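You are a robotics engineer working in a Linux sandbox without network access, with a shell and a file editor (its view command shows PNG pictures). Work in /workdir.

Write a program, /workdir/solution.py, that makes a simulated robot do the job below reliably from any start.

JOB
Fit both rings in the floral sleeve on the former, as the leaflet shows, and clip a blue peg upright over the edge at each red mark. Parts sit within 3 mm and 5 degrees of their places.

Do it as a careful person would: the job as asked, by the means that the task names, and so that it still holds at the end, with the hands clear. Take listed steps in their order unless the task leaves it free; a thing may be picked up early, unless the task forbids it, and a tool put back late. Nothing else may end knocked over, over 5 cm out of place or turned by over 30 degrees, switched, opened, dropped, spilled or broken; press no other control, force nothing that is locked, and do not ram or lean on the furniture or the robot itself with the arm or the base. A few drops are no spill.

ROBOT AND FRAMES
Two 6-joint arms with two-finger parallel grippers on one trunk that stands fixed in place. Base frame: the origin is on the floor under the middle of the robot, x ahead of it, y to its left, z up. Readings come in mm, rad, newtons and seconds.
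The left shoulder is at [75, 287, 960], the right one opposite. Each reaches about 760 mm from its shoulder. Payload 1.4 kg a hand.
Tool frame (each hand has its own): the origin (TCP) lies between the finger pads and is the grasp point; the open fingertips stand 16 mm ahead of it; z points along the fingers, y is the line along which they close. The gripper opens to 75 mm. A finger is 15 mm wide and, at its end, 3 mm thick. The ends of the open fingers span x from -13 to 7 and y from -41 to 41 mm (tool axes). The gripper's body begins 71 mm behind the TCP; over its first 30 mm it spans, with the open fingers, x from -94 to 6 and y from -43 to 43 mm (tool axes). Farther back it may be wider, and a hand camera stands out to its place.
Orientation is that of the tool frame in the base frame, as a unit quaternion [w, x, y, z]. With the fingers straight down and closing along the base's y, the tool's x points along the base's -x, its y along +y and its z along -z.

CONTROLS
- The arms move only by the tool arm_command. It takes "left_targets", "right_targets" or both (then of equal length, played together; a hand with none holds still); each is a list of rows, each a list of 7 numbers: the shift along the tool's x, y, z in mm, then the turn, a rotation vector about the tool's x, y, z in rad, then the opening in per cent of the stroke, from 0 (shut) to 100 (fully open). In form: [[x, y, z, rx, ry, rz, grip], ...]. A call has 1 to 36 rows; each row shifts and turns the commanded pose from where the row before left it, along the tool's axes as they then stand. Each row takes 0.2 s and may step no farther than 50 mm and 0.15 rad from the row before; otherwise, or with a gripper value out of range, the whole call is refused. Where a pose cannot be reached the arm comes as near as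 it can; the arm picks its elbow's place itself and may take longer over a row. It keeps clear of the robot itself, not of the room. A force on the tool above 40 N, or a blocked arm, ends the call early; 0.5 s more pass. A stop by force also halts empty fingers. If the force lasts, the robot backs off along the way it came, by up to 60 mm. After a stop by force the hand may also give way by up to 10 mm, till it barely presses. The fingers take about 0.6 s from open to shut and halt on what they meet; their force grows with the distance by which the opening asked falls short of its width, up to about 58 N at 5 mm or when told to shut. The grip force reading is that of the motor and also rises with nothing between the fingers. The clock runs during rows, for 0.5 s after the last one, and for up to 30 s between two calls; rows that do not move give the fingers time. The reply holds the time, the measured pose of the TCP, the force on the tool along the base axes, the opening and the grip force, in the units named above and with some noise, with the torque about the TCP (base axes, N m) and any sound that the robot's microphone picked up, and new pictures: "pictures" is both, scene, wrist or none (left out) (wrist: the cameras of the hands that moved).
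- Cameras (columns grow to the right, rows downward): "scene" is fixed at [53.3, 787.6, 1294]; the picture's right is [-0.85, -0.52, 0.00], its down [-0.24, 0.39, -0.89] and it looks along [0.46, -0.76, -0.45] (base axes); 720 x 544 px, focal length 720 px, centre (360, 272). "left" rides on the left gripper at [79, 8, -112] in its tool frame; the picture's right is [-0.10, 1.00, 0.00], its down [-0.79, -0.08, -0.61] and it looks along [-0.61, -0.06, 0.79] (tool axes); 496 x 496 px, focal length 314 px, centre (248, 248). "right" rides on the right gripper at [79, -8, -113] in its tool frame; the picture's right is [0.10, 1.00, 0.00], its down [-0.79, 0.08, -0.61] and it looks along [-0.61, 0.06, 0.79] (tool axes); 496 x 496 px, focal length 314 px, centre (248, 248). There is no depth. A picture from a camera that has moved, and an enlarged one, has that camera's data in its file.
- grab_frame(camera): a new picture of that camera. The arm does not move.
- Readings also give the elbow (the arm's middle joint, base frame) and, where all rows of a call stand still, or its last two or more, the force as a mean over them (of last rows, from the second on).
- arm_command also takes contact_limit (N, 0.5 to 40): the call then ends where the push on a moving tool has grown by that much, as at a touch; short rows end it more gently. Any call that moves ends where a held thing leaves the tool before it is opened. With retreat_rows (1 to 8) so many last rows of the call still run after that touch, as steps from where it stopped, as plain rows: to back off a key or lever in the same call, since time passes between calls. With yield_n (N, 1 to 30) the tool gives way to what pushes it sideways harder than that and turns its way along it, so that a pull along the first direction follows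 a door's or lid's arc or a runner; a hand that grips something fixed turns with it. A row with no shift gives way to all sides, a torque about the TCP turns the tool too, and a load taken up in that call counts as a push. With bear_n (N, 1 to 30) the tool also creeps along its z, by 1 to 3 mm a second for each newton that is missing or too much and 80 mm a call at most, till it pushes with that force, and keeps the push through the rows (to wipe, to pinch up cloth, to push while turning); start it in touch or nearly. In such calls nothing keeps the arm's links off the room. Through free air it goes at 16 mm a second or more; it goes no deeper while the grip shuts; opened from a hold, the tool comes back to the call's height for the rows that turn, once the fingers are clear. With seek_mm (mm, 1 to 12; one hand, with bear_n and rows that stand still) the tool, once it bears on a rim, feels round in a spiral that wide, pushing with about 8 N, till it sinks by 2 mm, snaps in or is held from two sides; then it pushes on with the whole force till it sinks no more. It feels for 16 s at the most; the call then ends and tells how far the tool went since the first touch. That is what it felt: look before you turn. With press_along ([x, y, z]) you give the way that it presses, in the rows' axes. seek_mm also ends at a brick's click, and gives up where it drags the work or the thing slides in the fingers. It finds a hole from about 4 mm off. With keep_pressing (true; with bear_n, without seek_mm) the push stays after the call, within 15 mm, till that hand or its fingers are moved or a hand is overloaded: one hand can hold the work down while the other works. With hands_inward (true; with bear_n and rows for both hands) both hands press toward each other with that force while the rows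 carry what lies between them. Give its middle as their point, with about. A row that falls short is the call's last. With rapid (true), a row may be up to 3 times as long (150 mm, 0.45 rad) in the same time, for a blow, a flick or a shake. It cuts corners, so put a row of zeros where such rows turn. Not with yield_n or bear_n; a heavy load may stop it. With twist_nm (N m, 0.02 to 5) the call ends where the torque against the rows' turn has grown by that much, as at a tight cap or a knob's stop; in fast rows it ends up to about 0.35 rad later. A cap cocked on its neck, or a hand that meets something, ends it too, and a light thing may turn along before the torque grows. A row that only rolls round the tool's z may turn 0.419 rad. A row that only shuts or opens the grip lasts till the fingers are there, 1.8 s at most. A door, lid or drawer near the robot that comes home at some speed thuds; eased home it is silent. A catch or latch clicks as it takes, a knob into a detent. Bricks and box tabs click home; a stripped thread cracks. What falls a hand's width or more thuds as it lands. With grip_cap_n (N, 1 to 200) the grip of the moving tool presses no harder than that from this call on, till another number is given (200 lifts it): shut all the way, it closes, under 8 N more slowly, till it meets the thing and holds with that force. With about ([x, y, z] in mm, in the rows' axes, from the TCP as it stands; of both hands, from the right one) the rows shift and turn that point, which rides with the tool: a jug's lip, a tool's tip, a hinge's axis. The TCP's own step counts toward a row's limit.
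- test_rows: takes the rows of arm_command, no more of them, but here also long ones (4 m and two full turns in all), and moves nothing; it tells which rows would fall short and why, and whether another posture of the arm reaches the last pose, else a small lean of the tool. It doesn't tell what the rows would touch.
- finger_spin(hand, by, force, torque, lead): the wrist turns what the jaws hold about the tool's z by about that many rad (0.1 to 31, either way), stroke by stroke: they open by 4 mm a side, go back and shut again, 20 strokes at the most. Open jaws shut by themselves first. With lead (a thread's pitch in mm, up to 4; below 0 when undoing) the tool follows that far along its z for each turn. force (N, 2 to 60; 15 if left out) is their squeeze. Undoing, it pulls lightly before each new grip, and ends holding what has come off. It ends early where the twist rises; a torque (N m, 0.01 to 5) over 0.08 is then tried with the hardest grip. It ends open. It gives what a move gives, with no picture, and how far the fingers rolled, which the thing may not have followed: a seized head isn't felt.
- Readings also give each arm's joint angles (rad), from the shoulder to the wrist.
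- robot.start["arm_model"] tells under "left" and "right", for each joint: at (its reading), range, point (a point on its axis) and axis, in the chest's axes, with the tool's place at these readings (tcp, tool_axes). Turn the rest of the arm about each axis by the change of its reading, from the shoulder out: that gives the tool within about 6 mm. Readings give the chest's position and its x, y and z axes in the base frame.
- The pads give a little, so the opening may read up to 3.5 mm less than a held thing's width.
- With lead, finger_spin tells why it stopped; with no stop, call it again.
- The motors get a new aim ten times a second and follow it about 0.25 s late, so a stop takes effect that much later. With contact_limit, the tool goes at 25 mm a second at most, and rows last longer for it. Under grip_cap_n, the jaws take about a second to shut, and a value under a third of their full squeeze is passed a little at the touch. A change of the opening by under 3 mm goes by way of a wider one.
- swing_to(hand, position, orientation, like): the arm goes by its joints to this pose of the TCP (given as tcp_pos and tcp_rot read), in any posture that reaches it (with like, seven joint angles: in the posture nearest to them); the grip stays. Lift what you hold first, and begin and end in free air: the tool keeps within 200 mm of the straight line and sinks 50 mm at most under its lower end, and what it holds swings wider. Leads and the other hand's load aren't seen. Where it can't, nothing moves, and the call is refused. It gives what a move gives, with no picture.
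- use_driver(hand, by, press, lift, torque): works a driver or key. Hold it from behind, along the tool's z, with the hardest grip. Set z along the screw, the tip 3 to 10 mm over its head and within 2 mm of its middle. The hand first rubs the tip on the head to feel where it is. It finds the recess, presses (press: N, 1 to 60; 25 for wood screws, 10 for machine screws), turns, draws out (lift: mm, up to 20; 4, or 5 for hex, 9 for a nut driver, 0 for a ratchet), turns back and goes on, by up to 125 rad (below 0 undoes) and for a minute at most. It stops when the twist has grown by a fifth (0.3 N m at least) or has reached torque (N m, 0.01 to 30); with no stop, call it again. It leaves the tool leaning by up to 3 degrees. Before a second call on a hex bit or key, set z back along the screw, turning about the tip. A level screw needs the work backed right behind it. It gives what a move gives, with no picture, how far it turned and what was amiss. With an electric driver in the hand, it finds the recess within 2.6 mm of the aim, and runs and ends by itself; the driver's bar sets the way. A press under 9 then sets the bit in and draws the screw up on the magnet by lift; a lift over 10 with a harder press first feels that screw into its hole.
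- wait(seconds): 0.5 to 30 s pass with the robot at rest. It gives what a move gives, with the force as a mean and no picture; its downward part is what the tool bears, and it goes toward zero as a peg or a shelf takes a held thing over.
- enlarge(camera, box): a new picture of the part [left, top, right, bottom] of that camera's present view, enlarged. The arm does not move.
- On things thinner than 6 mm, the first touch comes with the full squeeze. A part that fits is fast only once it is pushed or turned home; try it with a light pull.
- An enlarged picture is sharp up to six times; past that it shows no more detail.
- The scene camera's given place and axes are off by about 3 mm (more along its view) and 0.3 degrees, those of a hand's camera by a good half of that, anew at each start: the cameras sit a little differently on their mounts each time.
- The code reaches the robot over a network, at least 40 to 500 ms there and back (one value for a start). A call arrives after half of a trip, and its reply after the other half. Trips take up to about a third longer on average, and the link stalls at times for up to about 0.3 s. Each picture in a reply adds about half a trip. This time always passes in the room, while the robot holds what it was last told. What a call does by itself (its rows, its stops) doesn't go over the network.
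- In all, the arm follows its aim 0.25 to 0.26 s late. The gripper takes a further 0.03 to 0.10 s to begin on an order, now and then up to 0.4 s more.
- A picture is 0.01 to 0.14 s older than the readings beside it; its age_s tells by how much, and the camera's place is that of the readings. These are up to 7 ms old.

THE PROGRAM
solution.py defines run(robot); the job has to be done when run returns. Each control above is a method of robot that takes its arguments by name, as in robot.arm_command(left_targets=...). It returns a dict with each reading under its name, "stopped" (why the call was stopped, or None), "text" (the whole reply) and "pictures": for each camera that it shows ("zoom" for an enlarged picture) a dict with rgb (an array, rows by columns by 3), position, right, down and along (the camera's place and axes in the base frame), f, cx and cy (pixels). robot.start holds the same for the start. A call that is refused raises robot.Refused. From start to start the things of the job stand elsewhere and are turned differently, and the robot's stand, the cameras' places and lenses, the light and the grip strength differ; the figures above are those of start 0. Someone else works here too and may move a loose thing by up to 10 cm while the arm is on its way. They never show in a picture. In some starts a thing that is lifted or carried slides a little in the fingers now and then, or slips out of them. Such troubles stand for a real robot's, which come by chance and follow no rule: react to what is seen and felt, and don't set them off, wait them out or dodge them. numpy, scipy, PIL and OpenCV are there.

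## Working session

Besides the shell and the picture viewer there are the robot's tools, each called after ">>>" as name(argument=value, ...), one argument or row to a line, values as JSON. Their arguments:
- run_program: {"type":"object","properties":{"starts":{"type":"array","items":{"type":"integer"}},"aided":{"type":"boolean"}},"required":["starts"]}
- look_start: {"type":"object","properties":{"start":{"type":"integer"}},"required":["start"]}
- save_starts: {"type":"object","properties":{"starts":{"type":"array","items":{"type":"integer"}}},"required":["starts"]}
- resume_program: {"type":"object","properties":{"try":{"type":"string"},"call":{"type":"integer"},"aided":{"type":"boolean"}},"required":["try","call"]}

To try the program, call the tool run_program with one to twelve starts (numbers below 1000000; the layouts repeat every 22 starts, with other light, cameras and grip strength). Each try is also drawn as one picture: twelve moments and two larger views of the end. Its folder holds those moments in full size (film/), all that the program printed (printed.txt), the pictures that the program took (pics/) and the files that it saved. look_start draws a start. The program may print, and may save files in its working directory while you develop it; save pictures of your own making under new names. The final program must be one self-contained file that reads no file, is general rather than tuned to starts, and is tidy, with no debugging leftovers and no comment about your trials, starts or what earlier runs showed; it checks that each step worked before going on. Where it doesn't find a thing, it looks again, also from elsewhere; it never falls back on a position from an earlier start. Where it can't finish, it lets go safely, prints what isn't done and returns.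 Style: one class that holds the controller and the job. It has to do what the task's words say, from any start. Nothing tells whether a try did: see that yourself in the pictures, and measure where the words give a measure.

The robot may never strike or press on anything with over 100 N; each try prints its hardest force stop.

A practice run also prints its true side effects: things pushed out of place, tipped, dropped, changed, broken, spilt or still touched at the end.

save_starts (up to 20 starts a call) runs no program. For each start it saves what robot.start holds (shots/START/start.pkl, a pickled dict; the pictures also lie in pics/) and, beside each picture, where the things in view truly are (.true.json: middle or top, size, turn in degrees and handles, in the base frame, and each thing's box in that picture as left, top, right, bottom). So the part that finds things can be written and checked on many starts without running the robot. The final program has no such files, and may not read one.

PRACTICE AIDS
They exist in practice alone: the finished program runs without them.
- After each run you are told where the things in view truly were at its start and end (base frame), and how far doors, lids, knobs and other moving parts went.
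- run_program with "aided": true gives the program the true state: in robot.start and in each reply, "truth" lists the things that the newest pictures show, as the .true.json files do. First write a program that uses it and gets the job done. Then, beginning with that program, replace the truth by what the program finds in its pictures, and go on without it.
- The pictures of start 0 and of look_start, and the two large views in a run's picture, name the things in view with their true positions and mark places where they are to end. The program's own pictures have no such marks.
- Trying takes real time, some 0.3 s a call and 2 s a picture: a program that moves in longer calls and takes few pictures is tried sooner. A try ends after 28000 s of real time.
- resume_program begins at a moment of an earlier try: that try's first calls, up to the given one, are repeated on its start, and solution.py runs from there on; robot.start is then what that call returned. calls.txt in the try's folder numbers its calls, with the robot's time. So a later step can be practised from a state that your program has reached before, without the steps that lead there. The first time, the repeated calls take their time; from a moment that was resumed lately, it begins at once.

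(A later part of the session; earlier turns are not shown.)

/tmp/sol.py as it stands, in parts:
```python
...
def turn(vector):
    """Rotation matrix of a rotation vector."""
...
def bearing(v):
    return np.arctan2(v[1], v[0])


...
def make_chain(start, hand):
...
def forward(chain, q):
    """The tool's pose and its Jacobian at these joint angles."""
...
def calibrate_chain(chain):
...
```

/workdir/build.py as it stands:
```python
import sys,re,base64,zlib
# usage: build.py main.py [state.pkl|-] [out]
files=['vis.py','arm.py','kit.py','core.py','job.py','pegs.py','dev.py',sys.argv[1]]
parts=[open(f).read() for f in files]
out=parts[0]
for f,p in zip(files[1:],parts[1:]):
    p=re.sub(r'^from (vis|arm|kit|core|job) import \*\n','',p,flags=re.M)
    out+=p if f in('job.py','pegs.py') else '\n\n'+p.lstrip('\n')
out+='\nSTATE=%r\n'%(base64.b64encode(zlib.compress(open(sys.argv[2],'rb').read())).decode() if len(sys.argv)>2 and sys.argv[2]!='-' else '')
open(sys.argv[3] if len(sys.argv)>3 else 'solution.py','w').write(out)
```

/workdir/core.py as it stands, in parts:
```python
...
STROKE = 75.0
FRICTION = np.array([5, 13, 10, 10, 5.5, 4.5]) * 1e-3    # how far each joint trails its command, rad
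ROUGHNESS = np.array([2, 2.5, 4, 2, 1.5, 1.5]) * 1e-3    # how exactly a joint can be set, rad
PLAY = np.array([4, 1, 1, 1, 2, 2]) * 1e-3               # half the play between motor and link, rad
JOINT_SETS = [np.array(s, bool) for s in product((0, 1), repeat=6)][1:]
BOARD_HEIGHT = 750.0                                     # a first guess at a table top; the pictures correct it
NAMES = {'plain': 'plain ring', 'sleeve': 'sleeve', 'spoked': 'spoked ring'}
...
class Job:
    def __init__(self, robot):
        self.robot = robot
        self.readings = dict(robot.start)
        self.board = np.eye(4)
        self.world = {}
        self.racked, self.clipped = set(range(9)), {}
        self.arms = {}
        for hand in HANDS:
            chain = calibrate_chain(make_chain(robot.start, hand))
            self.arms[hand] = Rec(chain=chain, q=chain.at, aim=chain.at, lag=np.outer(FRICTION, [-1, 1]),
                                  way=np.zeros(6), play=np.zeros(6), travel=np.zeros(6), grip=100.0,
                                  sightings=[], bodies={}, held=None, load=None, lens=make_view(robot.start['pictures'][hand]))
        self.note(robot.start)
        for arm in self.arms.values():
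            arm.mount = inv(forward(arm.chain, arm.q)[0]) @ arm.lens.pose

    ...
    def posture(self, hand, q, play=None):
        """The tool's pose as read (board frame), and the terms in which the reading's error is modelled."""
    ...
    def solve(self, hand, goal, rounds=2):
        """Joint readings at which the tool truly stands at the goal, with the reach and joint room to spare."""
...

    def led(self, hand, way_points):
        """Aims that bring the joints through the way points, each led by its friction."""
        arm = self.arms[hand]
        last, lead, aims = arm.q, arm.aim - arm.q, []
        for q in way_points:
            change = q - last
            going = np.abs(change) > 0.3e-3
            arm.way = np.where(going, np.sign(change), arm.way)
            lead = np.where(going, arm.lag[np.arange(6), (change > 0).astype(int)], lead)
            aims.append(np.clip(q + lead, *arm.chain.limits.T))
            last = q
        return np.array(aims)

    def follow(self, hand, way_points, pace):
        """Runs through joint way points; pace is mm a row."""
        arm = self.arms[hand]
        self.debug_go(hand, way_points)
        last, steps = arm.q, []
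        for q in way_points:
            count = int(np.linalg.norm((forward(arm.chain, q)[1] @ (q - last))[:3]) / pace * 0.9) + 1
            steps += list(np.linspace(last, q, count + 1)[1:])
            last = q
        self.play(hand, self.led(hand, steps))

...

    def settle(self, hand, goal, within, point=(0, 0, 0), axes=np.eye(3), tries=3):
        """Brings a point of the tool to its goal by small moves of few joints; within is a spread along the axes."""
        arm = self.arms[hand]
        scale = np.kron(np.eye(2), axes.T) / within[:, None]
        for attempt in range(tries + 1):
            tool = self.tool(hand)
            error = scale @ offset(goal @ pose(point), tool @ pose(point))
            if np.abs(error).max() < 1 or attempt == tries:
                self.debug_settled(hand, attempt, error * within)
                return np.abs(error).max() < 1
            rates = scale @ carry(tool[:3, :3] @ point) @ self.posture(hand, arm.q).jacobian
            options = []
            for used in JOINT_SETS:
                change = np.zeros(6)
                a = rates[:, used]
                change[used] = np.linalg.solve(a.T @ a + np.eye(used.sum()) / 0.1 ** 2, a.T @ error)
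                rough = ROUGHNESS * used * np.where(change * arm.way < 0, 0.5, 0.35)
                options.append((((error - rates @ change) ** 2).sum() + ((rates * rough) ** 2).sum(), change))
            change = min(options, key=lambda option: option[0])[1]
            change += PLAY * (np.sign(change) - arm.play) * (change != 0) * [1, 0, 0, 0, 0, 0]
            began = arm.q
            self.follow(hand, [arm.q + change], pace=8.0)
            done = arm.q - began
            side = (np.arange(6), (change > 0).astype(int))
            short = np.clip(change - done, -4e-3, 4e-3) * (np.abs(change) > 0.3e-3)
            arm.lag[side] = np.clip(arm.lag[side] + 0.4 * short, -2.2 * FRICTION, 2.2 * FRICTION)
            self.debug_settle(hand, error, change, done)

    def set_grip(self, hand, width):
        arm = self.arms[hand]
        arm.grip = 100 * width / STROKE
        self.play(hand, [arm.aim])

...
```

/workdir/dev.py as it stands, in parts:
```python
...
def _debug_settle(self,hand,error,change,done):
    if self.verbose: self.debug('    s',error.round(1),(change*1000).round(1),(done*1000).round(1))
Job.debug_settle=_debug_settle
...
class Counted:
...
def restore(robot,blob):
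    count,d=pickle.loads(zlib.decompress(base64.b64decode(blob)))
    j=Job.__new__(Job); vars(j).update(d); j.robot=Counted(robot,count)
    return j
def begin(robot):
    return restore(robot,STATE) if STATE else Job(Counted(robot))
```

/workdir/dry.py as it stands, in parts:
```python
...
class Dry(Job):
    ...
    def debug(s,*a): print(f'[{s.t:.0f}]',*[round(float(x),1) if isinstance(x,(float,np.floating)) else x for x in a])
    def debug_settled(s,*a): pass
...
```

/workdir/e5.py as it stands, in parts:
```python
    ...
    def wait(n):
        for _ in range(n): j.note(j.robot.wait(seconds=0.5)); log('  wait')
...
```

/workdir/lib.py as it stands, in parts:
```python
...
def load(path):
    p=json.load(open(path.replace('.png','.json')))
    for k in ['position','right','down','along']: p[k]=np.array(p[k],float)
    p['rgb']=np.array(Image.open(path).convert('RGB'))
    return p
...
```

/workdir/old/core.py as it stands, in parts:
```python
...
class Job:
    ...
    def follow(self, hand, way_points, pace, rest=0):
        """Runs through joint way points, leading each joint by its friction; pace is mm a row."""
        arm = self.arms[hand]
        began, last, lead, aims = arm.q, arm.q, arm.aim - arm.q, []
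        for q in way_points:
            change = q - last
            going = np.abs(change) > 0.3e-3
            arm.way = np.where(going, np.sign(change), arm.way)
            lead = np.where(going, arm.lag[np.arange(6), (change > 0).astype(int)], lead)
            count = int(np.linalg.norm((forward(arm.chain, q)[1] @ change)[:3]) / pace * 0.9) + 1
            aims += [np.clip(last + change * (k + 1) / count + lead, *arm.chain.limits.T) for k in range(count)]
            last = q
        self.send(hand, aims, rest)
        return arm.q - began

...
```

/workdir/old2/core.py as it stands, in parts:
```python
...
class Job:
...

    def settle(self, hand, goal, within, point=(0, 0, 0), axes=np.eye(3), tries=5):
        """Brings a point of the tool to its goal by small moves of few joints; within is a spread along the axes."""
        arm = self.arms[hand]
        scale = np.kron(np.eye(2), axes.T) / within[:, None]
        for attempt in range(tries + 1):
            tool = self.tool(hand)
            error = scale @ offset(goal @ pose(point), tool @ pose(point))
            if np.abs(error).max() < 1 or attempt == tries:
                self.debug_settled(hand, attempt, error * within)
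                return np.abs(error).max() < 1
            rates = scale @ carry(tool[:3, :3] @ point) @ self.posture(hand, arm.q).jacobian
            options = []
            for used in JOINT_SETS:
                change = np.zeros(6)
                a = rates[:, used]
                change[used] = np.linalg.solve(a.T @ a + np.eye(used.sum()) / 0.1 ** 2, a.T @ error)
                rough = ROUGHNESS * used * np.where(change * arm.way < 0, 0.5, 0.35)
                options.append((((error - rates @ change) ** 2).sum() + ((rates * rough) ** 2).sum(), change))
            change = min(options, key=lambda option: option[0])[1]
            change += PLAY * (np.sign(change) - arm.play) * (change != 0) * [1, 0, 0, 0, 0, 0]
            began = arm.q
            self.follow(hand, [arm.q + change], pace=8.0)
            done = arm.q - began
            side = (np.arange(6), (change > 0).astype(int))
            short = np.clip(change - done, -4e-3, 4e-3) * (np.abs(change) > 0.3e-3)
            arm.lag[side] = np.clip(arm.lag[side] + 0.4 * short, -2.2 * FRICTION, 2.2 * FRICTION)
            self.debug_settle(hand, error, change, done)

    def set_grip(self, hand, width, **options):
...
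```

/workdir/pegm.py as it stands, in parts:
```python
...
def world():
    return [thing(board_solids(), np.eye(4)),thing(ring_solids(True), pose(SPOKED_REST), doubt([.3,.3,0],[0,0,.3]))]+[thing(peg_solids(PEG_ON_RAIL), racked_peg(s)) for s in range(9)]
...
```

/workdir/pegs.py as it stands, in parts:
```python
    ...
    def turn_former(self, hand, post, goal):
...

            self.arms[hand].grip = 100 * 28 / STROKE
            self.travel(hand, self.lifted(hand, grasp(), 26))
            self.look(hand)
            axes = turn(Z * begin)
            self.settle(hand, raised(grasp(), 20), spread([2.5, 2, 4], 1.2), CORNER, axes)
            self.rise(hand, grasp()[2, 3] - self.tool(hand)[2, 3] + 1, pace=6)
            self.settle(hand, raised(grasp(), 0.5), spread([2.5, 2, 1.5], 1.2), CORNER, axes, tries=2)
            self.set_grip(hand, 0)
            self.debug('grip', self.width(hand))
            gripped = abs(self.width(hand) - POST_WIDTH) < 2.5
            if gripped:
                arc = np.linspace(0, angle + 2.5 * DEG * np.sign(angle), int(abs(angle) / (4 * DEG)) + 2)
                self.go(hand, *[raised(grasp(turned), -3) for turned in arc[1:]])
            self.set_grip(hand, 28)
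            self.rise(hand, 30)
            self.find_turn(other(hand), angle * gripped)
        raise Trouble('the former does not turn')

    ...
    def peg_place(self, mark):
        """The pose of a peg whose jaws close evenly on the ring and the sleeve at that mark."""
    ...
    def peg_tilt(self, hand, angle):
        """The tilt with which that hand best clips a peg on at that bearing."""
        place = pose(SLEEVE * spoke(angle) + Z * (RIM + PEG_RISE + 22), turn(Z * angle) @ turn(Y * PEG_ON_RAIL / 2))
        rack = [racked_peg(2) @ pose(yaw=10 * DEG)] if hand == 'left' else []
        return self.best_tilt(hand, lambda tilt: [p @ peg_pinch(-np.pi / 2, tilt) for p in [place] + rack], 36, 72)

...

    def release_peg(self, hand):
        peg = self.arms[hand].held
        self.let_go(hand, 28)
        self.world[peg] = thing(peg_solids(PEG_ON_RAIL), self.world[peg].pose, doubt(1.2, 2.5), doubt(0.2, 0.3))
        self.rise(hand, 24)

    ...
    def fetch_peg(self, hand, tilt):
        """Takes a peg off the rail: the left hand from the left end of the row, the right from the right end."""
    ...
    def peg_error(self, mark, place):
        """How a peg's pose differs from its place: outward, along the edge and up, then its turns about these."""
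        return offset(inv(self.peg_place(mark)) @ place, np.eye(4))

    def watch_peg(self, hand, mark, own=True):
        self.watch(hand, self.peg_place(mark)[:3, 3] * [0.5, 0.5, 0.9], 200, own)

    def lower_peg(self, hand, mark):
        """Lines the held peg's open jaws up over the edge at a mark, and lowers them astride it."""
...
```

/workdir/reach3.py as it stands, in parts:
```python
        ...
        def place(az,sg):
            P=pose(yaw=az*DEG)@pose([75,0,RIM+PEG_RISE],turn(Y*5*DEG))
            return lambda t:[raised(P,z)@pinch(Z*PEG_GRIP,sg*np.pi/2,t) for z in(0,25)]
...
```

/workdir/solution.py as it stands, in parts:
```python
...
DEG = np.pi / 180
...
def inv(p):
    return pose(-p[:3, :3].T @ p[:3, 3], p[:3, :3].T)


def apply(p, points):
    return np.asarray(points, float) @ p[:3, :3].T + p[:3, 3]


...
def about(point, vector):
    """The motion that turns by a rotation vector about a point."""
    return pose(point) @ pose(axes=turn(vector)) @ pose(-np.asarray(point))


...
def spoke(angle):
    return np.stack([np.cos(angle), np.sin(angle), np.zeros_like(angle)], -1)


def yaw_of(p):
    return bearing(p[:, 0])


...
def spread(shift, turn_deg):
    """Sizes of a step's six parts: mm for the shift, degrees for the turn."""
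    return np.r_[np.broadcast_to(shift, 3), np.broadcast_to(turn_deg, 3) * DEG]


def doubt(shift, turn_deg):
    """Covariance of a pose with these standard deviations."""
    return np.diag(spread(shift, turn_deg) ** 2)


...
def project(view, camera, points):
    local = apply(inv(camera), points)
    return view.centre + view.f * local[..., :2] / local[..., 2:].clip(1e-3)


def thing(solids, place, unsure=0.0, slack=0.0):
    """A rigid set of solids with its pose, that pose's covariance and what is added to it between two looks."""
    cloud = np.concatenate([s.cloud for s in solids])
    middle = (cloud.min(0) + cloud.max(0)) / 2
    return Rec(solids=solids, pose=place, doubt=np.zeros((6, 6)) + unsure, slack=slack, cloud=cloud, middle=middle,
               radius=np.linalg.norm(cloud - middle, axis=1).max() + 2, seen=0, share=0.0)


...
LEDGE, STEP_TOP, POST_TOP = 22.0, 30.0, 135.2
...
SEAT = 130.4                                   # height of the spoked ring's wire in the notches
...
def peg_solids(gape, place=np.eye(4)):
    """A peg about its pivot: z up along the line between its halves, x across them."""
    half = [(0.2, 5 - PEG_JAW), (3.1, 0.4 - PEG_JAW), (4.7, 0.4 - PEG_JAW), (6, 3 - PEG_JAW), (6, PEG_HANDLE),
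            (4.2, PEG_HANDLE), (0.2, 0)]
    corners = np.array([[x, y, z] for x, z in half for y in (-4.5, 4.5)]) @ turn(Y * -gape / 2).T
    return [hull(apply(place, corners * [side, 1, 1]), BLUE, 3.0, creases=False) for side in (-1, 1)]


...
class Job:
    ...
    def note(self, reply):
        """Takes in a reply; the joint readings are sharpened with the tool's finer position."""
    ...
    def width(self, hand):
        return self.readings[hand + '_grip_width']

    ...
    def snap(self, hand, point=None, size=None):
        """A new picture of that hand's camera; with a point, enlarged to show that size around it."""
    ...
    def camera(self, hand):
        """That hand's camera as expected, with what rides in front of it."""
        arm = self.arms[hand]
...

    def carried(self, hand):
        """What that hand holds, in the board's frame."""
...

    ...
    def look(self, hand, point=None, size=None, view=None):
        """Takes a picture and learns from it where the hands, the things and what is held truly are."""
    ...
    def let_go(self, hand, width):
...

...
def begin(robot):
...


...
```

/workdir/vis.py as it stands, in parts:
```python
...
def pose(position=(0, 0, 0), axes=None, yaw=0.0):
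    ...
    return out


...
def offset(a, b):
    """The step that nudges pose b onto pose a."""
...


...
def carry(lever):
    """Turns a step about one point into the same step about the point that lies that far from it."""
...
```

```bash
cd /workdir && cat > ea.py <<'EOF'
import numpy as np,glob
np.set_printoptions(precision=2,suppress=True,linewidth=200)
D=[]
for n,f in enumerate(sorted(glob.glob('runs/021*/e.txt'))):
    d=np.loadtxt(f)
    for h in (0,1): D.append(d[d[:,0]==h])
def parts(d): return d[:,1],d[:,2],(d[:,15:21]-d[:,3:9])*1e3,(d[:,21:27]-d[:,9:15])*1e3,(d[:,3:9]-d[:,9:15])*1e3,(d[:,15:21]-d[:,21:27])*1e3
print('mean/sd of lead after small steps, per arm')
for d in D:
    kind,n,da,dq,l0,l1=parts(d); m=kind==0
    print(int(d[0,0]),l1[m].mean(0).round(1),l1[m].std(0).round(1),'| up',l1[kind==-1].mean(0)[1:4].round(1),l1[kind==-1].std(0)[1:4].round(1),'down',l1[kind==1].mean(0)[1:4].round(1),l1[kind==1].std(0)[1:4].round(1))
d=np.concatenate(D); kind,n,da,dq,l0,l1=parts(d)
bias=np.concatenate([np.tile(parts(x)[5][x[:,1]==0].mean(0),(len(x),1)) for x in D])
for N in (4,8):
  for s in (-1,1):
    m=(kind==s)&(n==N); print('long',N,s,(l1-bias)[m].mean(0),(l1-bias)[m].std(0),'dq2',dq[m,1].mean(),dq[m,1].std())
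for N in (1,3):
  print('rows',N)
  for k in range(6):
    m=(kind==0)&(n==N); u=(l0-bias+da)[:,k]
    out=[]
    for lo,hi in ((0,3),(3,6),(6,9),(9,13),(13,18),(18,25),(25,60)):
        for c in (da[:,k]!=0,):
            s=m&c&(np.abs(u)>=lo)&(np.abs(u)<hi); v=dq[s,k]*np.sign(u[s]); r=np.abs(u[s])-v
            out.append(f'{np.abs(u[s]).mean():4.1f}>{v.mean():4.1f}±{r.std():3.1f}({s.sum():3d})' if s.sum()>3 else ' '*18)
    s=m&(da[:,k]==0); print(' j',k+1,*out,'| idle sd',dq[s,k].std().round(1),'slope',(dq[s,k]@u[s]/(u[s]@u[s])).round(2))
for N in (1,3):
    m=(kind==0)&(n==N); A=np.c_[da,l0-bias][m]; x=np.linalg.lstsq(A,dq[m],rcond=None)[0]
    print(x.T); r=dq[m]-A@x; print('res',r.std(0)); print(np.corrcoef(r.T))
EOF
python3 ea.py
```

```text
mean/sd of lead after small steps, per arm
0 [ 0.8 -3.3  0.5  0.2  2.3  1.3] [2.2 8.8 7.5 5.9 3.7 3.7] | up [ -1.4 -11.1  11.2] [6.4 7.6 5. ] down [-1.3  8.7 -7.7] [6.1 7.6 5.1]
1 [-0.3 -2.3 -5.4  1.6 -1.  -0.9] [2.1 8.3 7.1 6.6 3.4 3.2] | up [  5.4 -17.5  11.8] [7.  7.3 5.8] down [-2.8  5.  -7.2] [6.5 4.6 3.2]
0 [-0.6 -2.4  4.3 -4.7 -0.8 -1.1] [2.1 8.7 7.2 6.9 3.9 3.2] | up [-0.1 -1.9  3.7] [7.7 7.5 5.6] down [ -3.   13.7 -13.8] [7.6 6.3 4.6]
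1 [ 0.3 -2.2 -3.2  0.6 -0.2  0.1] [ 1.5 10.5  7.3  6.3  3.1  2.8] | up [  4.  -14.4  10.4] [8.7 6.  4.7] down [-2.8  7.6 -8.6] [7.9 8.1 6.7]
0 [-0.6 -1.3 -1.2 -1.9 -1.  -1.5] [2.3 7.  6.8 6.8 3.4 3.7] | up [ 0.4 -9.4  8.5] [6.  8.8 5.8] down [ -1.9   8.6 -10.5] [4.9 8.7 7.1]
1 [ 0.5  1.4 -3.   0.5  0.4  0.6] [1.9 7.  5.7 6.3 3.  3.2] | up [  0.8 -12.1  10.6] [7.2 7.1 5.4] down [ 2.   4.7 -7.3] [7.  5.3 4.1]
0 [ 0.6 -3.   6.1 -5.3  1.2  0.4] [1.9 8.  7.7 7.4 2.9 3.3] | up [-3.4 -4.8  4.7] [ 6.6 11.2  7.4] down [ -2.9  14.2 -12.9] [6.5 7.8 5.8]
1 [-0.4  0.2 -5.2  0.7 -1.2  0.1] [1.9 7.4 7.1 6.3 4.  3.1] | up [  1.1 -14.   10.1] [7.1 8.4 4.6] down [  1.1   4.4 -10.1] [6.2 6.9 5. ]
0 [ 0.5  0.8 -6.5  1.9  0.2  0.3] [1.8 7.  6.8 6.3 3.6 2.7] | up [  2.6 -18.6  15.2] [6.9 9.3 5.9] down [ 0.8  1.7 -5.4] [6.2 8.1 6.1]
1 [-0.3 -1.7  1.1 -2.6  1.  -0.3] [2.3 8.3 7.3 7.1 4.3 3.1] | up [ -0.3 -12.7   9. ] [ 6.9 11.5  9.2] down [ 1.   7.3 -7.9] [6.1 9.9 7.3]
0 [ 0.3 -4.1  6.  -5.8  0.8  1.1] [2.1 9.5 7.4 8.6 3.5 3.6] | up [-9.9 -3.8  4.9] [ 9.3 10.   7.4] down [ -1.   12.5 -13.3] [7.8 6.6 5.6]
1 [-0.9  1.1  1.3 -4.3 -0.1 -1.2] [1.9 7.1 5.2 6.  3.5 3.1] | up [ -1.9 -11.7   9.5] [6.4 4.  4.4] down [ 2.8  5.5 -9.7] [6.3 5.4 5.3]
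long 4 -1 [  0.36   2.48 -11.67  11.55   0.3   -0.09] [1.88 7.99 9.27 6.57 3.82 3.14] dq2 -0.000238095238090126 4.559112010497565
long 4 1 [ 0.19  2.05  7.08 -7.2   0.14 -0.16] [1.78 6.87 7.92 5.95 3.76 3.14] dq2 0.4334523809523815 4.629175462435852
long 8 -1 [ 0.07 -0.13 -9.42  9.87  0.28  0.16] [1.69 7.85 7.98 5.83 3.16 2.82] dq2 0.004642857142843933 4.713443147108105
long 8 1 [ 0.22 -0.61  9.45 -8.71  0.3   0.2 ] [1.43 6.4  6.85 5.54 3.06 2.75] dq2 0.4778571428571568 4.559084617663991
rows 1
 j 1  1.6> 0.8±1.3(112)  4.2> 2.1±1.4( 72)  7.3> 4.0±1.1( 32)  9.7> 6.1±1.2(  6)                                                          | idle sd 1.1 slope 0.19
 j 2  1.2> 0.0±1.6( 10)  4.2> 0.2±1.3( 17)  7.2> 0.6±1.7( 28) 11.1> 0.7±1.4( 22) 15.4> 2.3±2.8( 23) 21.5> 4.0±3.4( 22) 33.2>14.4±5.7( 10) | idle sd 1.4 slope 0.08
 j 3  1.4> 0.9±4.5( 99)  4.4> 1.6±4.9( 83)  7.3> 2.7±3.7( 58) 10.9> 5.4±5.9( 70) 15.6> 6.9±5.6( 53) 20.9>12.7±7.0( 37) 28.1>20.7±6.1( 15) | idle sd 4.4 slope 0.28
 j 4  1.5> 0.1±3.2( 67)  4.4> 2.5±4.5( 79)  7.4> 3.3±5.5( 53) 10.8> 5.7±4.7( 66) 15.0> 8.0±5.2( 73) 20.7>12.8±5.6( 35) 28.5>19.2±5.2( 28) | idle sd 5.7 slope 0.43
 j 5  1.3> 0.2±1.7( 75)  4.4> 1.8±2.2( 54)  7.4> 3.4±2.6( 51) 10.8> 6.8±2.5( 46) 15.0> 9.4±3.2( 28) 21.0>14.9±2.9( 15)                    | idle sd 2.0 slope 0.31
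 j 6  1.5> 0.3±1.2( 64)  4.2> 1.1±1.5( 57)  7.4> 3.5±1.9( 52) 11.1> 5.8±2.7( 38) 15.3>10.4±2.0( 19) 19.5>14.9±2.1( 10)                    | idle sd 1.5 slope 0.29
rows 3
 j 1  1.4> 0.7±1.2(103)  4.2> 2.3±1.3( 54)  6.8> 3.2±1.3( 21)                                                                             | idle sd 1.0 slope 0.18
 j 2  1.8> 0.4±1.0( 25)  4.7>-0.2±1.3( 17)  7.4> 0.4±1.2( 12) 10.8> 0.7±1.4( 11) 15.9> 2.2±1.7( 17) 21.3> 5.5±2.6( 10) 29.8>12.5±1.7(  6) | idle sd 1.3 slope 0.09
 j 3  1.4> 0.7±4.4( 66)  4.7> 1.6±4.6( 43)  7.3> 5.6±6.5( 52) 10.8> 6.7±6.0( 69) 15.2>10.9±6.8( 33) 20.7>16.3±6.6( 27) 29.2>23.3±6.1( 10) | idle sd 5.3 slope 0.42
 j 4  1.4> 0.8±3.9( 50)  4.5> 2.3±3.8( 56)  7.5> 4.3±4.6( 52) 10.9> 6.5±4.4( 48) 15.1> 8.1±5.4( 48) 20.6>12.6±6.3( 32) 28.5>20.0±6.3( 17) | idle sd 5.4 slope 0.45
 j 5  1.4> 0.3±1.8( 42)  4.4> 1.4±1.9( 45)  7.5> 3.5±2.9( 36) 10.7> 6.3±2.7( 37) 14.8> 9.8±2.8( 23)                                       | idle sd 1.9 slope 0.3
 j 6  1.5> 0.3±1.2( 62)  4.6> 1.6±1.6( 55)  7.5> 3.2±2.1( 34) 10.5> 4.7±2.6( 31) 15.4> 9.1±2.8( 15)                                       | idle sd 1.5 slope 0.27
[[ 0.57 -0.    0.    0.01 -0.01  0.02  0.22  0.01 -0.01 -0.01  0.04 -0.  ]
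 [ 0.06  0.23 -0.02 -0.01  0.   -0.02  0.04  0.13  0.04  0.03 -0.01 -0.01]
 [-0.17  0.17  0.64  0.04 -0.04  0.   -0.18  0.07  0.37 -0.06 -0.01  0.04]
 [ 0.05 -0.16 -0.12  0.62  0.02 -0.02  0.02 -0.06  0.09  0.62 -0.01 -0.05]
 [ 0.01  0.    0.01  0.01  0.61  0.02  0.06  0.01 -0.01 -0.02  0.39 -0.01]
 [ 0.07 -0.   -0.01  0.    0.01  0.6  -0.03  0.01 -0.01 -0.02  0.01  0.39]]
res [1.09 1.89 4.56 4.6  2.04 1.63]
[[ 1.   -0.05  0.08 -0.08  0.55  0.09]
 [-0.05  1.   -0.32  0.27  0.02 -0.03]
 [ 0.08 -0.32  1.   -0.75  0.03  0.01]
 [-0.08  0.27 -0.75  1.   -0.01  0.06]
 [ 0.55  0.02  0.03 -0.01  1.    0.08]
 [ 0.09 -0.03  0.01  0.06  0.08  1.  ]]
[[ 0.58  0.01 -0.   -0.01 -0.03 -0.    0.2   0.    0.01  0.01  0.05 -0.02]
 [-0.    0.25 -0.   -0.02  0.01  0.02 -0.02  0.11  0.04  0.04 -0.01  0.02]
 [-0.03  0.12  0.83  0.13 -0.04 -0.11  0.07  0.07  0.46 -0.1   0.02 -0.04]
 [ 0.08 -0.09 -0.14  0.57 -0.    0.07 -0.05 -0.02  0.12  0.7  -0.03  0.05]
 [-0.06  0.02 -0.01 -0.03  0.58  0.02 -0.06  0.01  0.01  0.01  0.42  0.  ]
 [-0.02  0.01  0.01 -0.01 -0.01  0.48 -0.03  0.01 -0.03 -0.01  0.05  0.37]]
res [1.   1.45 4.98 4.51 2.06 1.57]
[[ 1.   -0.05 -0.    0.01  0.53  0.04]
 [-0.05  1.   -0.26  0.21  0.    0.03]
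 [-0.   -0.26  1.   -0.74  0.03 -0.03]
 [ 0.01  0.21 -0.74  1.   -0.02  0.01]
 [ 0.53  0.    0.03 -0.02  1.    0.08]
 [ 0.04  0.03 -0.03  0.01  0.08  1.  ]]
```

```bash
cd /workdir && cat >> ea.py <<'EOF'
print('-----')
from kit import *
import pickle
st=pickle.load(open('shots/0/start.pkl','rb')); ch=calibrate_chain(make_chain(st,'right'))
q0=np.array([0.1,0.76,0.99,0.30,1.57,-0.05]); T,J=forward(ch,q0); R=turn(Z*-bearing(T[:3,3]-ch.points[0])); J=np.r_[R@J[:3],R@J[3:]]
print(J.round(2))
m=kind==0; A=np.c_[da,l0-bias][m]; x=np.linalg.lstsq(A,dq[m],rcond=None)[0]; r=dq[m]-A@x
step=np.linalg.norm(da[m]@J[:3].T,axis=1)*1e-3
for lo,hi in ((0,1e-6),(1e-6,.3),(.3,1),(1,2),(2,4),(4,8),(8,30)):
    s=(step>=lo)&(step<hi); print(lo,hi,s.sum(),r[s].std(0),(r[s]@J[:3].T*1e-3).std(0),'raw dq',dq[m][s].std(0))
e=(l1-bias)[m]@J[:3].T*1e-3; print('cart lead sd',e.std(0))
for x_ in D[:4]:
    k=parts(x_); l=k[5][k[0]==0]; print(np.round(l[:40,2]).astype(int))
EOF
python3 ea.py | sed -n '/-----/,$p'
```

```text
-----
[[  -0.     56.94 -134.39 -149.81   -1.32   -1.18]
 [ 646.65    0.18   -0.42   -0.47 -166.29   43.96]
 [   0.   -626.66 -444.81 -193.04    0.96   -1.93]
 [   0.     -0.     -0.     -0.     -0.46    0.89]
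 [   0.      1.      1.      1.     -0.      0.  ]
 [   1.      0.      0.      0.     -0.89   -0.46]]
0 1e-06 37 [0.51 1.12 3.61 4.15 1.39 1.08] [0.4  0.25 1.14] raw dq [0.46 0.4  1.18 0.87 0.49 0.28]
1e-06 0.3 46 [0.75 0.94 3.64 3.77 2.08 1.86] [0.33 0.42 1.24] raw dq [0.77 0.39 4.49 3.52 2.06 3.  ]
0.3 1 97 [0.96 0.98 4.21 4.42 1.93 1.82] [0.41 0.55 1.35] raw dq [1.04 0.79 4.29 4.56 2.57 3.07]
1 2 169 [0.95 1.13 3.9  4.46 1.96 1.71] [0.41 0.51 1.18] raw dq [1.1  1.21 4.65 5.67 3.44 3.5 ]
2 4 350 [0.97 1.36 4.79 4.6  2.04 1.49] [0.5  0.5  1.51] raw dq [1.67 1.53 6.08 7.53 3.95 2.94]
4 8 325 [1.18 1.77 5.28 4.75 2.19 1.68] [0.56 0.67 1.84] raw dq [2.11 2.37 9.32 9.45 5.04 3.68]
8 30 151 [1.3  3.03 5.62 4.51 2.17 1.7 ] [0.54 0.74 2.46] raw dq [ 2.18  4.85 11.95  9.81  4.32  3.87]
cart lead sd [0.96 1.31 5.02]
[ 16  -1  -3 -11  -3  -6  -3   3  -5  -6  -1 -12 -14   0  -9  -8  -4   7   3  -7  -4   6  -4   1   0   1   0   5  12  14  14   1  -2 -10   9   3   2  -8  -8 -10]
[ -5  -4   1  -9  -5  -5  -3   2  -2  12  12   9   4   1  -6  -3  -1  -6  -1  -6  -6   6   7   6   1   2  -6  -1  -1  -1  -1  -9  -9 -12 -11   1  -1 -12 -12 -13]
[  2  -2 -13  -2   3   3   2  15  10   9   0  -2  -4 -12   9  -6   4   4 -12  -4   4  -4  -5  -4  -8  -8  -8   0  14  13   7   0  -1   0   3  16   7   3   3  -2]
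[  7   1   2   2   4  -7  -7   5   4   0  -2  -1  -2  -6   3  -1  -4 -11  -7   1   0   8   1  -7  -8  -8  -8  -2   1  -4  -5  -6 -16 -15  -6 -12  -4   0   0   0]
```

```bash
cd /workdir && cat > eb.py <<'EOF'
exec(open('ea.py').read().split("print('mean")[0])
from scipy.optimize import least_squares
def g(u,F,s):
    x=np.linspace(-150,150,3001); return np.interp(u,x+F*np.tanh(x/s),x)
for k in range(6):
    def res(p):
        out=[]
        for i,d in enumerate(D):
            kind,n,da,dq,l0,l1=parts(d); m=(kind==0)&(np.abs(da).sum(1)>0)
            out.append(dq[m,k]-g(l0[m,k]+da[m,k]-p[2+i],p[0],abs(p[1])))
        return np.concatenate(out)
    r=least_squares(res,np.r_[(4,18,8,9,5,5)[k],5,np.zeros(len(D))]); print(k+1,r.x.round(1),r.fun.std().round(2))
# j2 lags in the whole runs
for run in ('018_start0','018_start4'):
    d=np.loadtxt(f'runs/{run}/sends.txt')
    for h in (0,1):
        e=d[d[:,1]==h]; dq=np.diff(e[:,10:16],axis=0)*1e3; l=(e[1:,4:10]-e[1:,10:16])*1e3; n=e[1:,2]
        for k in (1,2,3):
            print(run,h,k+1,*[f'{np.median(l[m,k]):5.1f}±{l[m,k].std():3.1f}({m.sum()})' for m in ((n<7)&(dq[:,k]>8),(n<7)&(dq[:,k]<-8))])
EOF
python3 eb.py
```

```text
1 [ 3.2 -1.2  1.1 -0.5 -0.7 -0.1 -1.   0.3  0.8 -0.8  0.3 -0.5  0.1 -1.1] 1.16
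2 [17.7  1.3 -5.3  0.3 -5.1  0.7 -2.9 -2.3 -3.4  4.3 -3.1 -4.  -4.2 -1.4] 1.36
3 [ 8.   5.1 -0.7 -7.2  3.2 -5.  -2.8 -4.2  4.6 -5.9 -7.6  0.1  4.5  0.4] 5.15
4 [ 9.8  9.   2.2  2.8 -3.3  1.8 -0.7  1.6 -4.7  2.   2.3 -1.4 -4.8 -3.2] 4.74
5 [ 4.8  1.8  1.9 -1.1 -0.6 -0.2 -0.1  0.9  1.3 -0.9  0.4  1.   0.5  0. ] 2.0
6 [ 5.3  1.9  2.  -0.5 -0.6  0.2 -1.2  0.7 -0.2  0.2  0.6  0.2  0.4 -1.6] 1.48
018_start0 0 2  12.5±4.9(20) -13.3±15.6(20)
018_start0 0 3  -0.1±10.9(35) -13.5±12.3(23)
018_start0 0 4   9.0±8.5(30)  -1.2±7.6(48)
018_start0 1 2   5.5±10.5(30) -21.1±6.0(37)
018_start0 1 3  10.0±11.6(54)   3.4±11.9(33)
018_start0 1 4  -3.0±7.7(44) -10.6±9.4(62)
018_start4 0 2  12.7±5.8(12) -13.2±5.2(8)
018_start4 0 3   5.5±10.7(16) -13.6±13.2(9)
018_start4 0 4   6.0±6.8(11)  -6.2±6.6(28)
018_start4 1 2  11.4±5.7(43) -15.2±8.4(51)
018_start4 1 3   3.5±12.7(83)  -4.3±12.4(43)
018_start4 1 4   0.2±8.7(62)  -2.4±6.5(112)
```

```bash
cd /workdir && mkdir -p old3 && cp core.py job.py pegs.py kit.py vis.py dev.py old3/ && python3 - <<'EOF'
import re
s=open('core.py').read()
s=s.replace('''FRICTION = np.array([5, 13, 10, 10, 5.5, 4.5]) * 1e-3    # how far each joint trails its command, rad
ROUGHNESS = np.array([2, 2.5, 4, 2, 1.5, 1.5]) * 1e-3    # how exactly a joint can be set, rad
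''','''FRICTION = np.array([3.4, 17, 8, 9.5, 5, 5.3]) * 1e-3    # how far each joint trails its command, rad
SOFT_STEP = np.array([2, 1.5, 6, 9, 2.5, 2]) * 1e-3      # a joint trails less in steps smaller than this, rad
''')
s=s.replace('''JOINT_SETS = [np.array(s, bool) for s in product((0, 1), repeat=6)][1:]
''','')
s=s.replace('''aim=chain.at, lag=np.outer(FRICTION, [-1, 1]),
                                  way=np.zeros(6), play=np.zeros(6), travel=np.zeros(6), grip=100.0,''','''aim=chain.at, sag=np.zeros(6),
                                  play=np.zeros(6), travel=np.zeros(6), grip=100.0,''')
a=s.index('    def led(self'); b=s.index('    def follow(self')
s=s[:a]+s[b:]
s=s.replace('''        """Runs through joint way points; pace is mm a row."""''','''        """Runs through joint way points, leading each joint by its friction; pace is mm a row."""''')
s=s.replace('''        self.play(hand, self.led(hand, steps))''','''        lead = arm.sag + FRICTION * np.tanh(np.diff([arm.q] + steps, axis=0) / SOFT_STEP)
        self.play(hand, np.clip(steps + lead, *arm.chain.limits.T))''')
a=s.index('    def settle(self'); b=s.index('    def set_grip(self')
s=s[:a]+'''    def settle(self, hand, goal, within, point=(0, 0, 0), axes=np.eye(3), tries=5):
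        """Brings a point of the tool to its goal by small moves; within is a spread along the axes.

        The shoulder's lift is the roughest joint, so it is left still where the others can do the work.
        """
        arm = self.arms[hand]
        scale = np.kron(np.eye(2), axes.T) / within[:, None]
        for attempt in range(tries + 1):
            tool = self.tool(hand)
            error = scale @ offset(goal @ pose(point), tool @ pose(point))
            if np.abs(error).max() < 1 or attempt == tries:
                self.debug_settled(hand, attempt, error * within)
                return np.abs(error).max() < 1
            rates = scale @ carry(tool[:3, :3] @ point) @ self.posture(hand, arm.q).jacobian
            options = []
            for lift in (0, 1):
                a = rates * [1, lift, 1, 1, 1, 1]
                change = np.linalg.solve(a.T @ a + np.eye(6) / 0.1 ** 2, a.T @ error)
                options.append((((error - a @ change) ** 2).sum() + 0.3 * ((a[:, 1] * 3e-3) ** 2).sum(), change))
            change = min(options, key=lambda option: option[0])[1]
            if abs(change[0]) > 1e-3:
                change[0] += PLAY[0] * (np.sign(change[0]) - arm.play[0])
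            aim = arm.q + change
            self.follow(hand, [aim], pace=8.0)
            arm.sag = np.clip(arm.sag + 0.3 * np.clip(aim - arm.q, -0.01, 0.01), -0.02, 0.02)
            self.debug_settle(hand, error, change, change + arm.q - aim)

'''+s[b:]
open('core.py','w').write(s)
d=open('dev.py').read()
d=d.replace("    j=Job.__new__(Job); vars(j).update(d); j.robot=Counted(robot,count)\n","    j=Job.__new__(Job); vars(j).update(d); j.robot=Counted(robot,count)\n    for a in j.arms.values(): a.sag=getattr(a,'sag',np.zeros(6))\n")
d=d.replace("(change*1000).round(1),(done*1000).round(1))","(change*1000).round(1),(done*1000).round(1),'sag',(self.arms[hand].sag*1000).round(0))")
open('dev.py','w').write(d)
EOF
grep -n "way\b\|\.lag\|led(" core.py job.py pegs.py dry.py | head; cat dry.py | head -70
```

```text
core.py:153:        """The goal raised by that height; drawn in and turned to point away from the shoulder if the arm needs it."""
core.py:225:        """Runs through joint way points, leading each joint by its friction; pace is mm a row."""
core.py:237:        """Joint way points along straight lines from a pose through the goals."""
core.py:261:        raise Trouble('there is no free way')
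core.py:282:                self.debug_settled(hand, attempt, error * within)
pegs.py:5:        """Puts a hand where it is out of the other's way and its camera sees the top of the former."""
dry.py:14:    def debug_settled(s,*a): pass
dry.py:15:    def led(s,hand,w): return np.array(w)
from replay import *
S=load_solution(); from sol import *
import pickle
LAY=[(634,40),(684,40),(634,-10),(634,-60),(684,-60),(534,-110),(584,-110),(684,-110)]
class Dry(Job):
    checks=True
    def __init__(s,lay,err=(0,0,0)):
        st=pickle.load(open('/workdir/shots/4/start.pkl','rb'))
        Job.__init__(s,Rec(start=st,count=0)); s.board=pose([lay[0]+err[0],lay[1]+err[1],752+err[2]]); s.t=0; s.looks=0; s.next_width=6
        s.furnish(); s.world['sleeve']=thing(sleeve_solids(),pose([0,190,0]))
        for h in HANDS:
            s.learn(h,s.tool(h),np.zeros(3),doubt(1,1))
    def debug(s,*a): print(f'[{s.t:.0f}]',*[round(float(x),1) if isinstance(x,(float,np.floating)) else x for x in a])
    def debug_settled(s,*a): pass
    def led(s,hand,w): return np.array(w)
    def play(s,hand,aims):
        a=s.arms[hand]; n=0
        for q in aims:
            e=offset(forward(a.chain,q)[0],forward(a.chain,a.q)[0]); n+=max(1,np.ceil(np.linalg.norm(e[3:])/0.148)); a.q=a.aim=q
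        s.t+=0.2*n+0.9; s.robot.count+=1
        s.readings[hand+'_grip_width']=a.grip*.75 or s.grabbed(hand)
    def grabbed(s,hand):
        a=s.arms[hand]
        if a.held is not None: return s.width(hand)
        c=apply(s.tool(hand),CORNER)
        if np.hypot(*c[:2])<50: return 17.4
        d={n:gap(thing([block(c,(1,1,1))],np.eye(4)),i) for n,i in s.world.items() if isinstance(n,int)}
        if d and min(d.values())<6: return 6.0
        return 38.6 if hand=='right' else (1.8 if c[2]<50 else 0.6)
    def swing(s,hand,q): s.arms[hand].q=s.arms[hand].aim=q
    def look(s,hand,*a,**k):
        s.looks+=1; s.t+=1.2
        for i in list(s.world.values())+[x.load for x in s.arms.values() if x.load]: i.seen,i.share=300,1.0
        return Rec(good=True)
    def find_turn(s,hand,e):
        for n in('former','sleeve','spoked'): s.world[n]=moved(s.world[n],pose(yaw=e)@s.world[n].pose)
    def on_former(s,*a): return 0,0,0
if __name__=='__main__':
  for lay in [LAY[int(k)] for k in sys.argv[1]]:
    print('=========',lay); j=Dry(lay); t0=time.process_time()
    j.world['sleeve'].pose=pose(Z*LEDGE); j.world['spoked'].pose=pose(Z*SEAT); del j.world['plain']
    j.swing('left',j.solve('left',j.vantage('left',Z*RIM,-8*DEG,400,36*DEG))[0]); j.swing('right',j.solve('right',pinch(Z*170,30*DEG,50*DEG))[0])
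    try:
        for step,*args in j.peg_steps(): step(*args)
    except Trouble as e: print('TROUBLE',e)
    print('time',j.t,'looks',j.looks,'calls',j.robot.count,'cpu',time.process_time()-t0)
```

```bash
cd /workdir && python3 - <<'EOF'
s=open('pegs.py').read()
old=s[s.index("        self.set_grip(hand, 0)\n        self.debug('grip', self.width(hand), self.readings[hand + '_finger_force'])\n        if not 3"):s.index("    def release_peg")]
new='''        self.squeeze_peg(hand, peg)

    def squeeze_peg(self, hand, peg):
        arm = self.arms[hand]
'''+old
s=s.replace(old,new)
open('pegs.py','w').write(s)
EOF
cat > gauge.py <<'EOF'
def _patch(v,cam,az,z0=72,z1=108):
    a=az+np.arange(-16,16,0.25)/75; z=np.arange(z0,z1,0.25)
    px=project(v,cam,(75*spoke(a))[None]+Z*z[:,None,None]).astype(np.float32)
    if px.min()<0 or px.max()>495: return None
    return cv2.remap(v.channels[...,0]+v.channels[...,1],px,None,cv2.INTER_CUBIC)
def _shift(a,b):
    if a is None or b is None: return np.array([np.nan]*2)
    f=lambda x: x-cv2.GaussianBlur(x,(0,0),12)
    m=cv2.matchTemplate(f(b),f(a)[24:-24,24:-24],cv2.TM_CCOEFF_NORMED); y,x=np.unravel_index(m.argmax(),m.shape)
    if m.max()<.75 or min(x,y)==0 or max(x,y)==48: return np.array([np.nan]*2)
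    s=lambda l,c,r:0.5*(r-l)/(2*c-l-r)
    return np.array([x-24+s(*m[y,x-1:x+2]),y-24+s(*m[y-1:y+2,x])])*0.25
class Gauge:
    def __init__(s,j,eye): s.j,s.eye,s.ref=j,eye,None
    def __call__(s,tag,look=True):
        j=s.j; v=j.snap(s.eye,Z*118,230)
        if s.ref is None: s.cam=j.camera(s.eye).pose
        az=bearing(s.cam[:3,3]); ps=[_patch(v,s.cam,az+d*DEG) for d in (-40,0,40)]
        s.ref=s.ref or ps
        if look: j.look(s.eye,view=v)
        r=j.world['spoked'].pose; sl=j.world['sleeve'].pose
        j.debug('GAUGE',f'{tag:22s}',*[_shift(a,b).round(2) for a,b in zip(s.ref,ps)],*(['ring',(r[:3,3]-Z*SEAT).round(1),(r[:2,2]/DEG).round(1),'sleeve',(sl[:3,3]-Z*LEDGE).round(1),(sl[:2,2]/DEG).round(1)] if look else []))
EOF
cat > e7.py <<'EOF'
def run(robot):
    j=begin(robot); j.verbose=True; h='right'; mark=4; arm=j.arms[h]
    g=Gauge(j,'left'); g('start')
    tilt=j.peg_tilt(h,yaw_of(j.peg_place(mark))).tilt
    j.fetch_peg(h,tilt); peg=arm.held
    j.lower_peg(h,mark)
    def cap(n): j.note(j.robot.arm_command(right_targets=[[0,0,0,0,0,0,0]]*2,grip_cap_n=n))
    def cycle(mode,dz=0,lean=4.85,out=0):
        j.debug('=====',mode,dz,lean,out)
        for k in range(3):
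            j.watch_peg(h,mark,own=(k==0))
            base=j.peg_place(mark); place=base@pose([out,0,dz])@about(-Z*26.6,Y*(lean-4.85)*DEG)
            e=offset(inv(place)@j.carried(h).pose@pose(-Z*26),pose(-Z*26)); within=spread([0.8,1.5,0.9],[2,1,3])
            if (np.abs(e)<within).all() or k==2: break
            j.settle(h,place@inv(arm.load.pose),0.9*within,apply(arm.load.pose,-Z*26),place[:3,:3])
        e=j.peg_error(mark,j.carried(h).pose); j.debug('PEG before',e[:3],e[3:]/DEG)
        g('held',False)
        if mode.startswith('cap'):
            for n in (25,14,9,6,4,2.5,1.5,1):
                cap(n); j.debug('cap',n,j.width(h),j.readings[h+'_finger_force'])
                if mode=='capsee' and n<20: g(f'cap {n}',False)
        if mode=='ramp':
            w=j.width(h); j.note(j.robot.arm_command(right_targets=[[0,0,0,0,0,0,x/0.75] for x in np.linspace(w-4,w+8,24)]))
        j.let_go(h,16)
        if mode.startswith('cap'): j.note(j.robot.arm_command(right_targets=[[0,0,0,0,0,0,arm.grip]],grip_cap_n=200))
        j.world[peg]=thing(peg_solids(11.3*DEG),j.world[peg].pose,doubt(1.2,3.5),doubt(0.2,0.3))
        g('released')
        e=j.peg_error(mark,j.world[peg].pose); j.debug('PEG after',e[:3],e[3:]/DEG,j.world[peg].share)
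        if mode=='fastwait':
            j.note(j.robot.wait(seconds=3)); g('waited',False)
        j.squeeze_peg(h,peg)
    for c in [('fastwait',),('capsee',),('fast',0,0),('fast',-2.5),('ramp',),('fast',0,-3),('fast',0,8),('cap',-1.5,2),('fast',),('fast',-2,0),('fast',1.5,2)]:
        cycle(*c)
EOF
cat gauge.py e7.py > /tmp/e7.py; python3 build.py /tmp/e7.py runs/018_start0/state_139_turn_former.pkl && python3 -c "import ast;ast.parse(open('solution.py').read())"
```

```text
(no output)
```

>>> resume_program(
  try="018_start0",
  call=139,
)

```text
start 0: the program ran to its end; ended at 447 s after 217 calls; force stops 0; side effects: pg peg8 is still touched; pg peg8 jaw is still touched; picture: runs/022_start0/film.png
truly, at the start (base frame, mm): plain ring middle [529.0, 385.0, 767.0], turned -90.0 degrees; floral sleeve middle [634.0, 230.0, 807.0], turned -90.0 degrees; spoked ring middle [629.0, -200.0, 773.0], turned -90.0 degrees; blue peg middle [462.0, -96.0, 806.0], turned 0.0 degrees; blue peg middle [462.0, -127.0, 806.0], turned 0.0 degrees; blue peg middle [462.0, -158.0, 806.0], turned 0.0 degrees; blue peg middle [462.0, -189.0, 806.0], turned 0.0 degrees; blue peg middle [462.0, -220.0, 806.0], turned 0.0 degrees; blue peg middle [462.0, -251.0, 806.0], turned 0.0 degrees; blue peg middle [462.0, -282.0, 806.0], turned 0.0 degrees; blue peg middle [462.0, -313.0, 806.0], turned 0.0 degrees; blue peg middle [462.0, -344.0, 806.0], turned 0.0 degrees; blue peg lever middle [454.0, -344.0, 803.0], turned to 9.7 degrees (shut 0.0, open 15.0); blue peg lever middle [454.0, -313.0, 803.0], turned to 9.7 degrees (shut 0.0, open 15.0); blue peg lever middle [454.0, -282.0, 803.0], turned to 9.7 degrees (shut 0.0, open 15.0); blue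 peg lever middle [454.0, -251.0, 803.0], turned to 9.7 degrees (shut 0.0, open 15.0)
truly, at the end (base frame, mm): plain ring middle [633.0, 40.0, 775.0], turned 160.0 degrees; floral sleeve middle [633.0, 40.0, 829.0], turned 179.0 degrees; spoked ring middle [633.0, 40.0, 888.0], turned -140.0 degrees; blue peg middle [462.0, -96.0, 808.0], turned 0.0 degrees; blue peg middle [462.0, -127.0, 808.0], turned 0.0 degrees; blue peg middle [462.0, -158.0, 808.0], turned 0.0 degrees; blue peg middle [462.0, -189.0, 808.0], turned 0.0 degrees; blue peg middle [462.0, -220.0, 808.0], turned 0.0 degrees; blue peg middle [462.0, -251.0, 808.0], turned 0.0 degrees; blue peg middle [462.0, -282.0, 808.0], turned 0.0 degrees; blue peg middle [462.0, -313.0, 808.0], turned 0.0 degrees; blue peg middle [585.0, 99.0, 906.0], turned 139.0 degrees; blue peg lever middle [590.0, 93.0, 903.0], turned to 15.0 degrees (shut 0.0, open 15.0); shade former middle [633.0, 40.0, 820.0], turned -140.0 degrees; pegging board middle [579.0, 40.0, 766.0], turned -90.0 degrees; blue peg lever middle [455.0, -96.0, 805.0], turned to 8.9 degrees (shut 0.0, open 15.0)
truly, parts that move: blue peg lever turns from 0 (shut) to 15 (open) degrees: 9.7 at the start, 9.7 to 9.7 on the way, 9.7 at the end; blue peg lever turns from 0 (shut) to 15 (open) degrees: 9.7 at the start, 9.7 to 9.7 on the way, 9.7 at the end; blue peg lever turns from 0 (shut) to 15 (open) degrees: 9.7 at the start, 9.7 to 9.7 on the way, 9.7 at the end; blue peg lever turns from 0 (shut) to 15 (open) degrees: 9.7 at the start, 9.7 to 9.7 on the way, 9.7 at the end; blue peg lever turns from 0 (shut) to 15 (open) degrees: 9.7 at the start, 9.5 to 9.7 on the way, 9.5 at the end; blue peg lever turns from 0 (shut) to 15 (open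) degrees: 9.7 at the start, 9.5 to 9.7 on the way, 9.5 at the end; blue peg lever turns from 0 (shut) to 15 (open) degrees: 9.7 at the start, 9.5 to 9.7 on the way, 9.5 at the end; blue peg lever turns from 0 (shut) to 15 (open) degrees: 9.7 at the start, 9.5 to 9.7 on the way, 9.5 at the end
```

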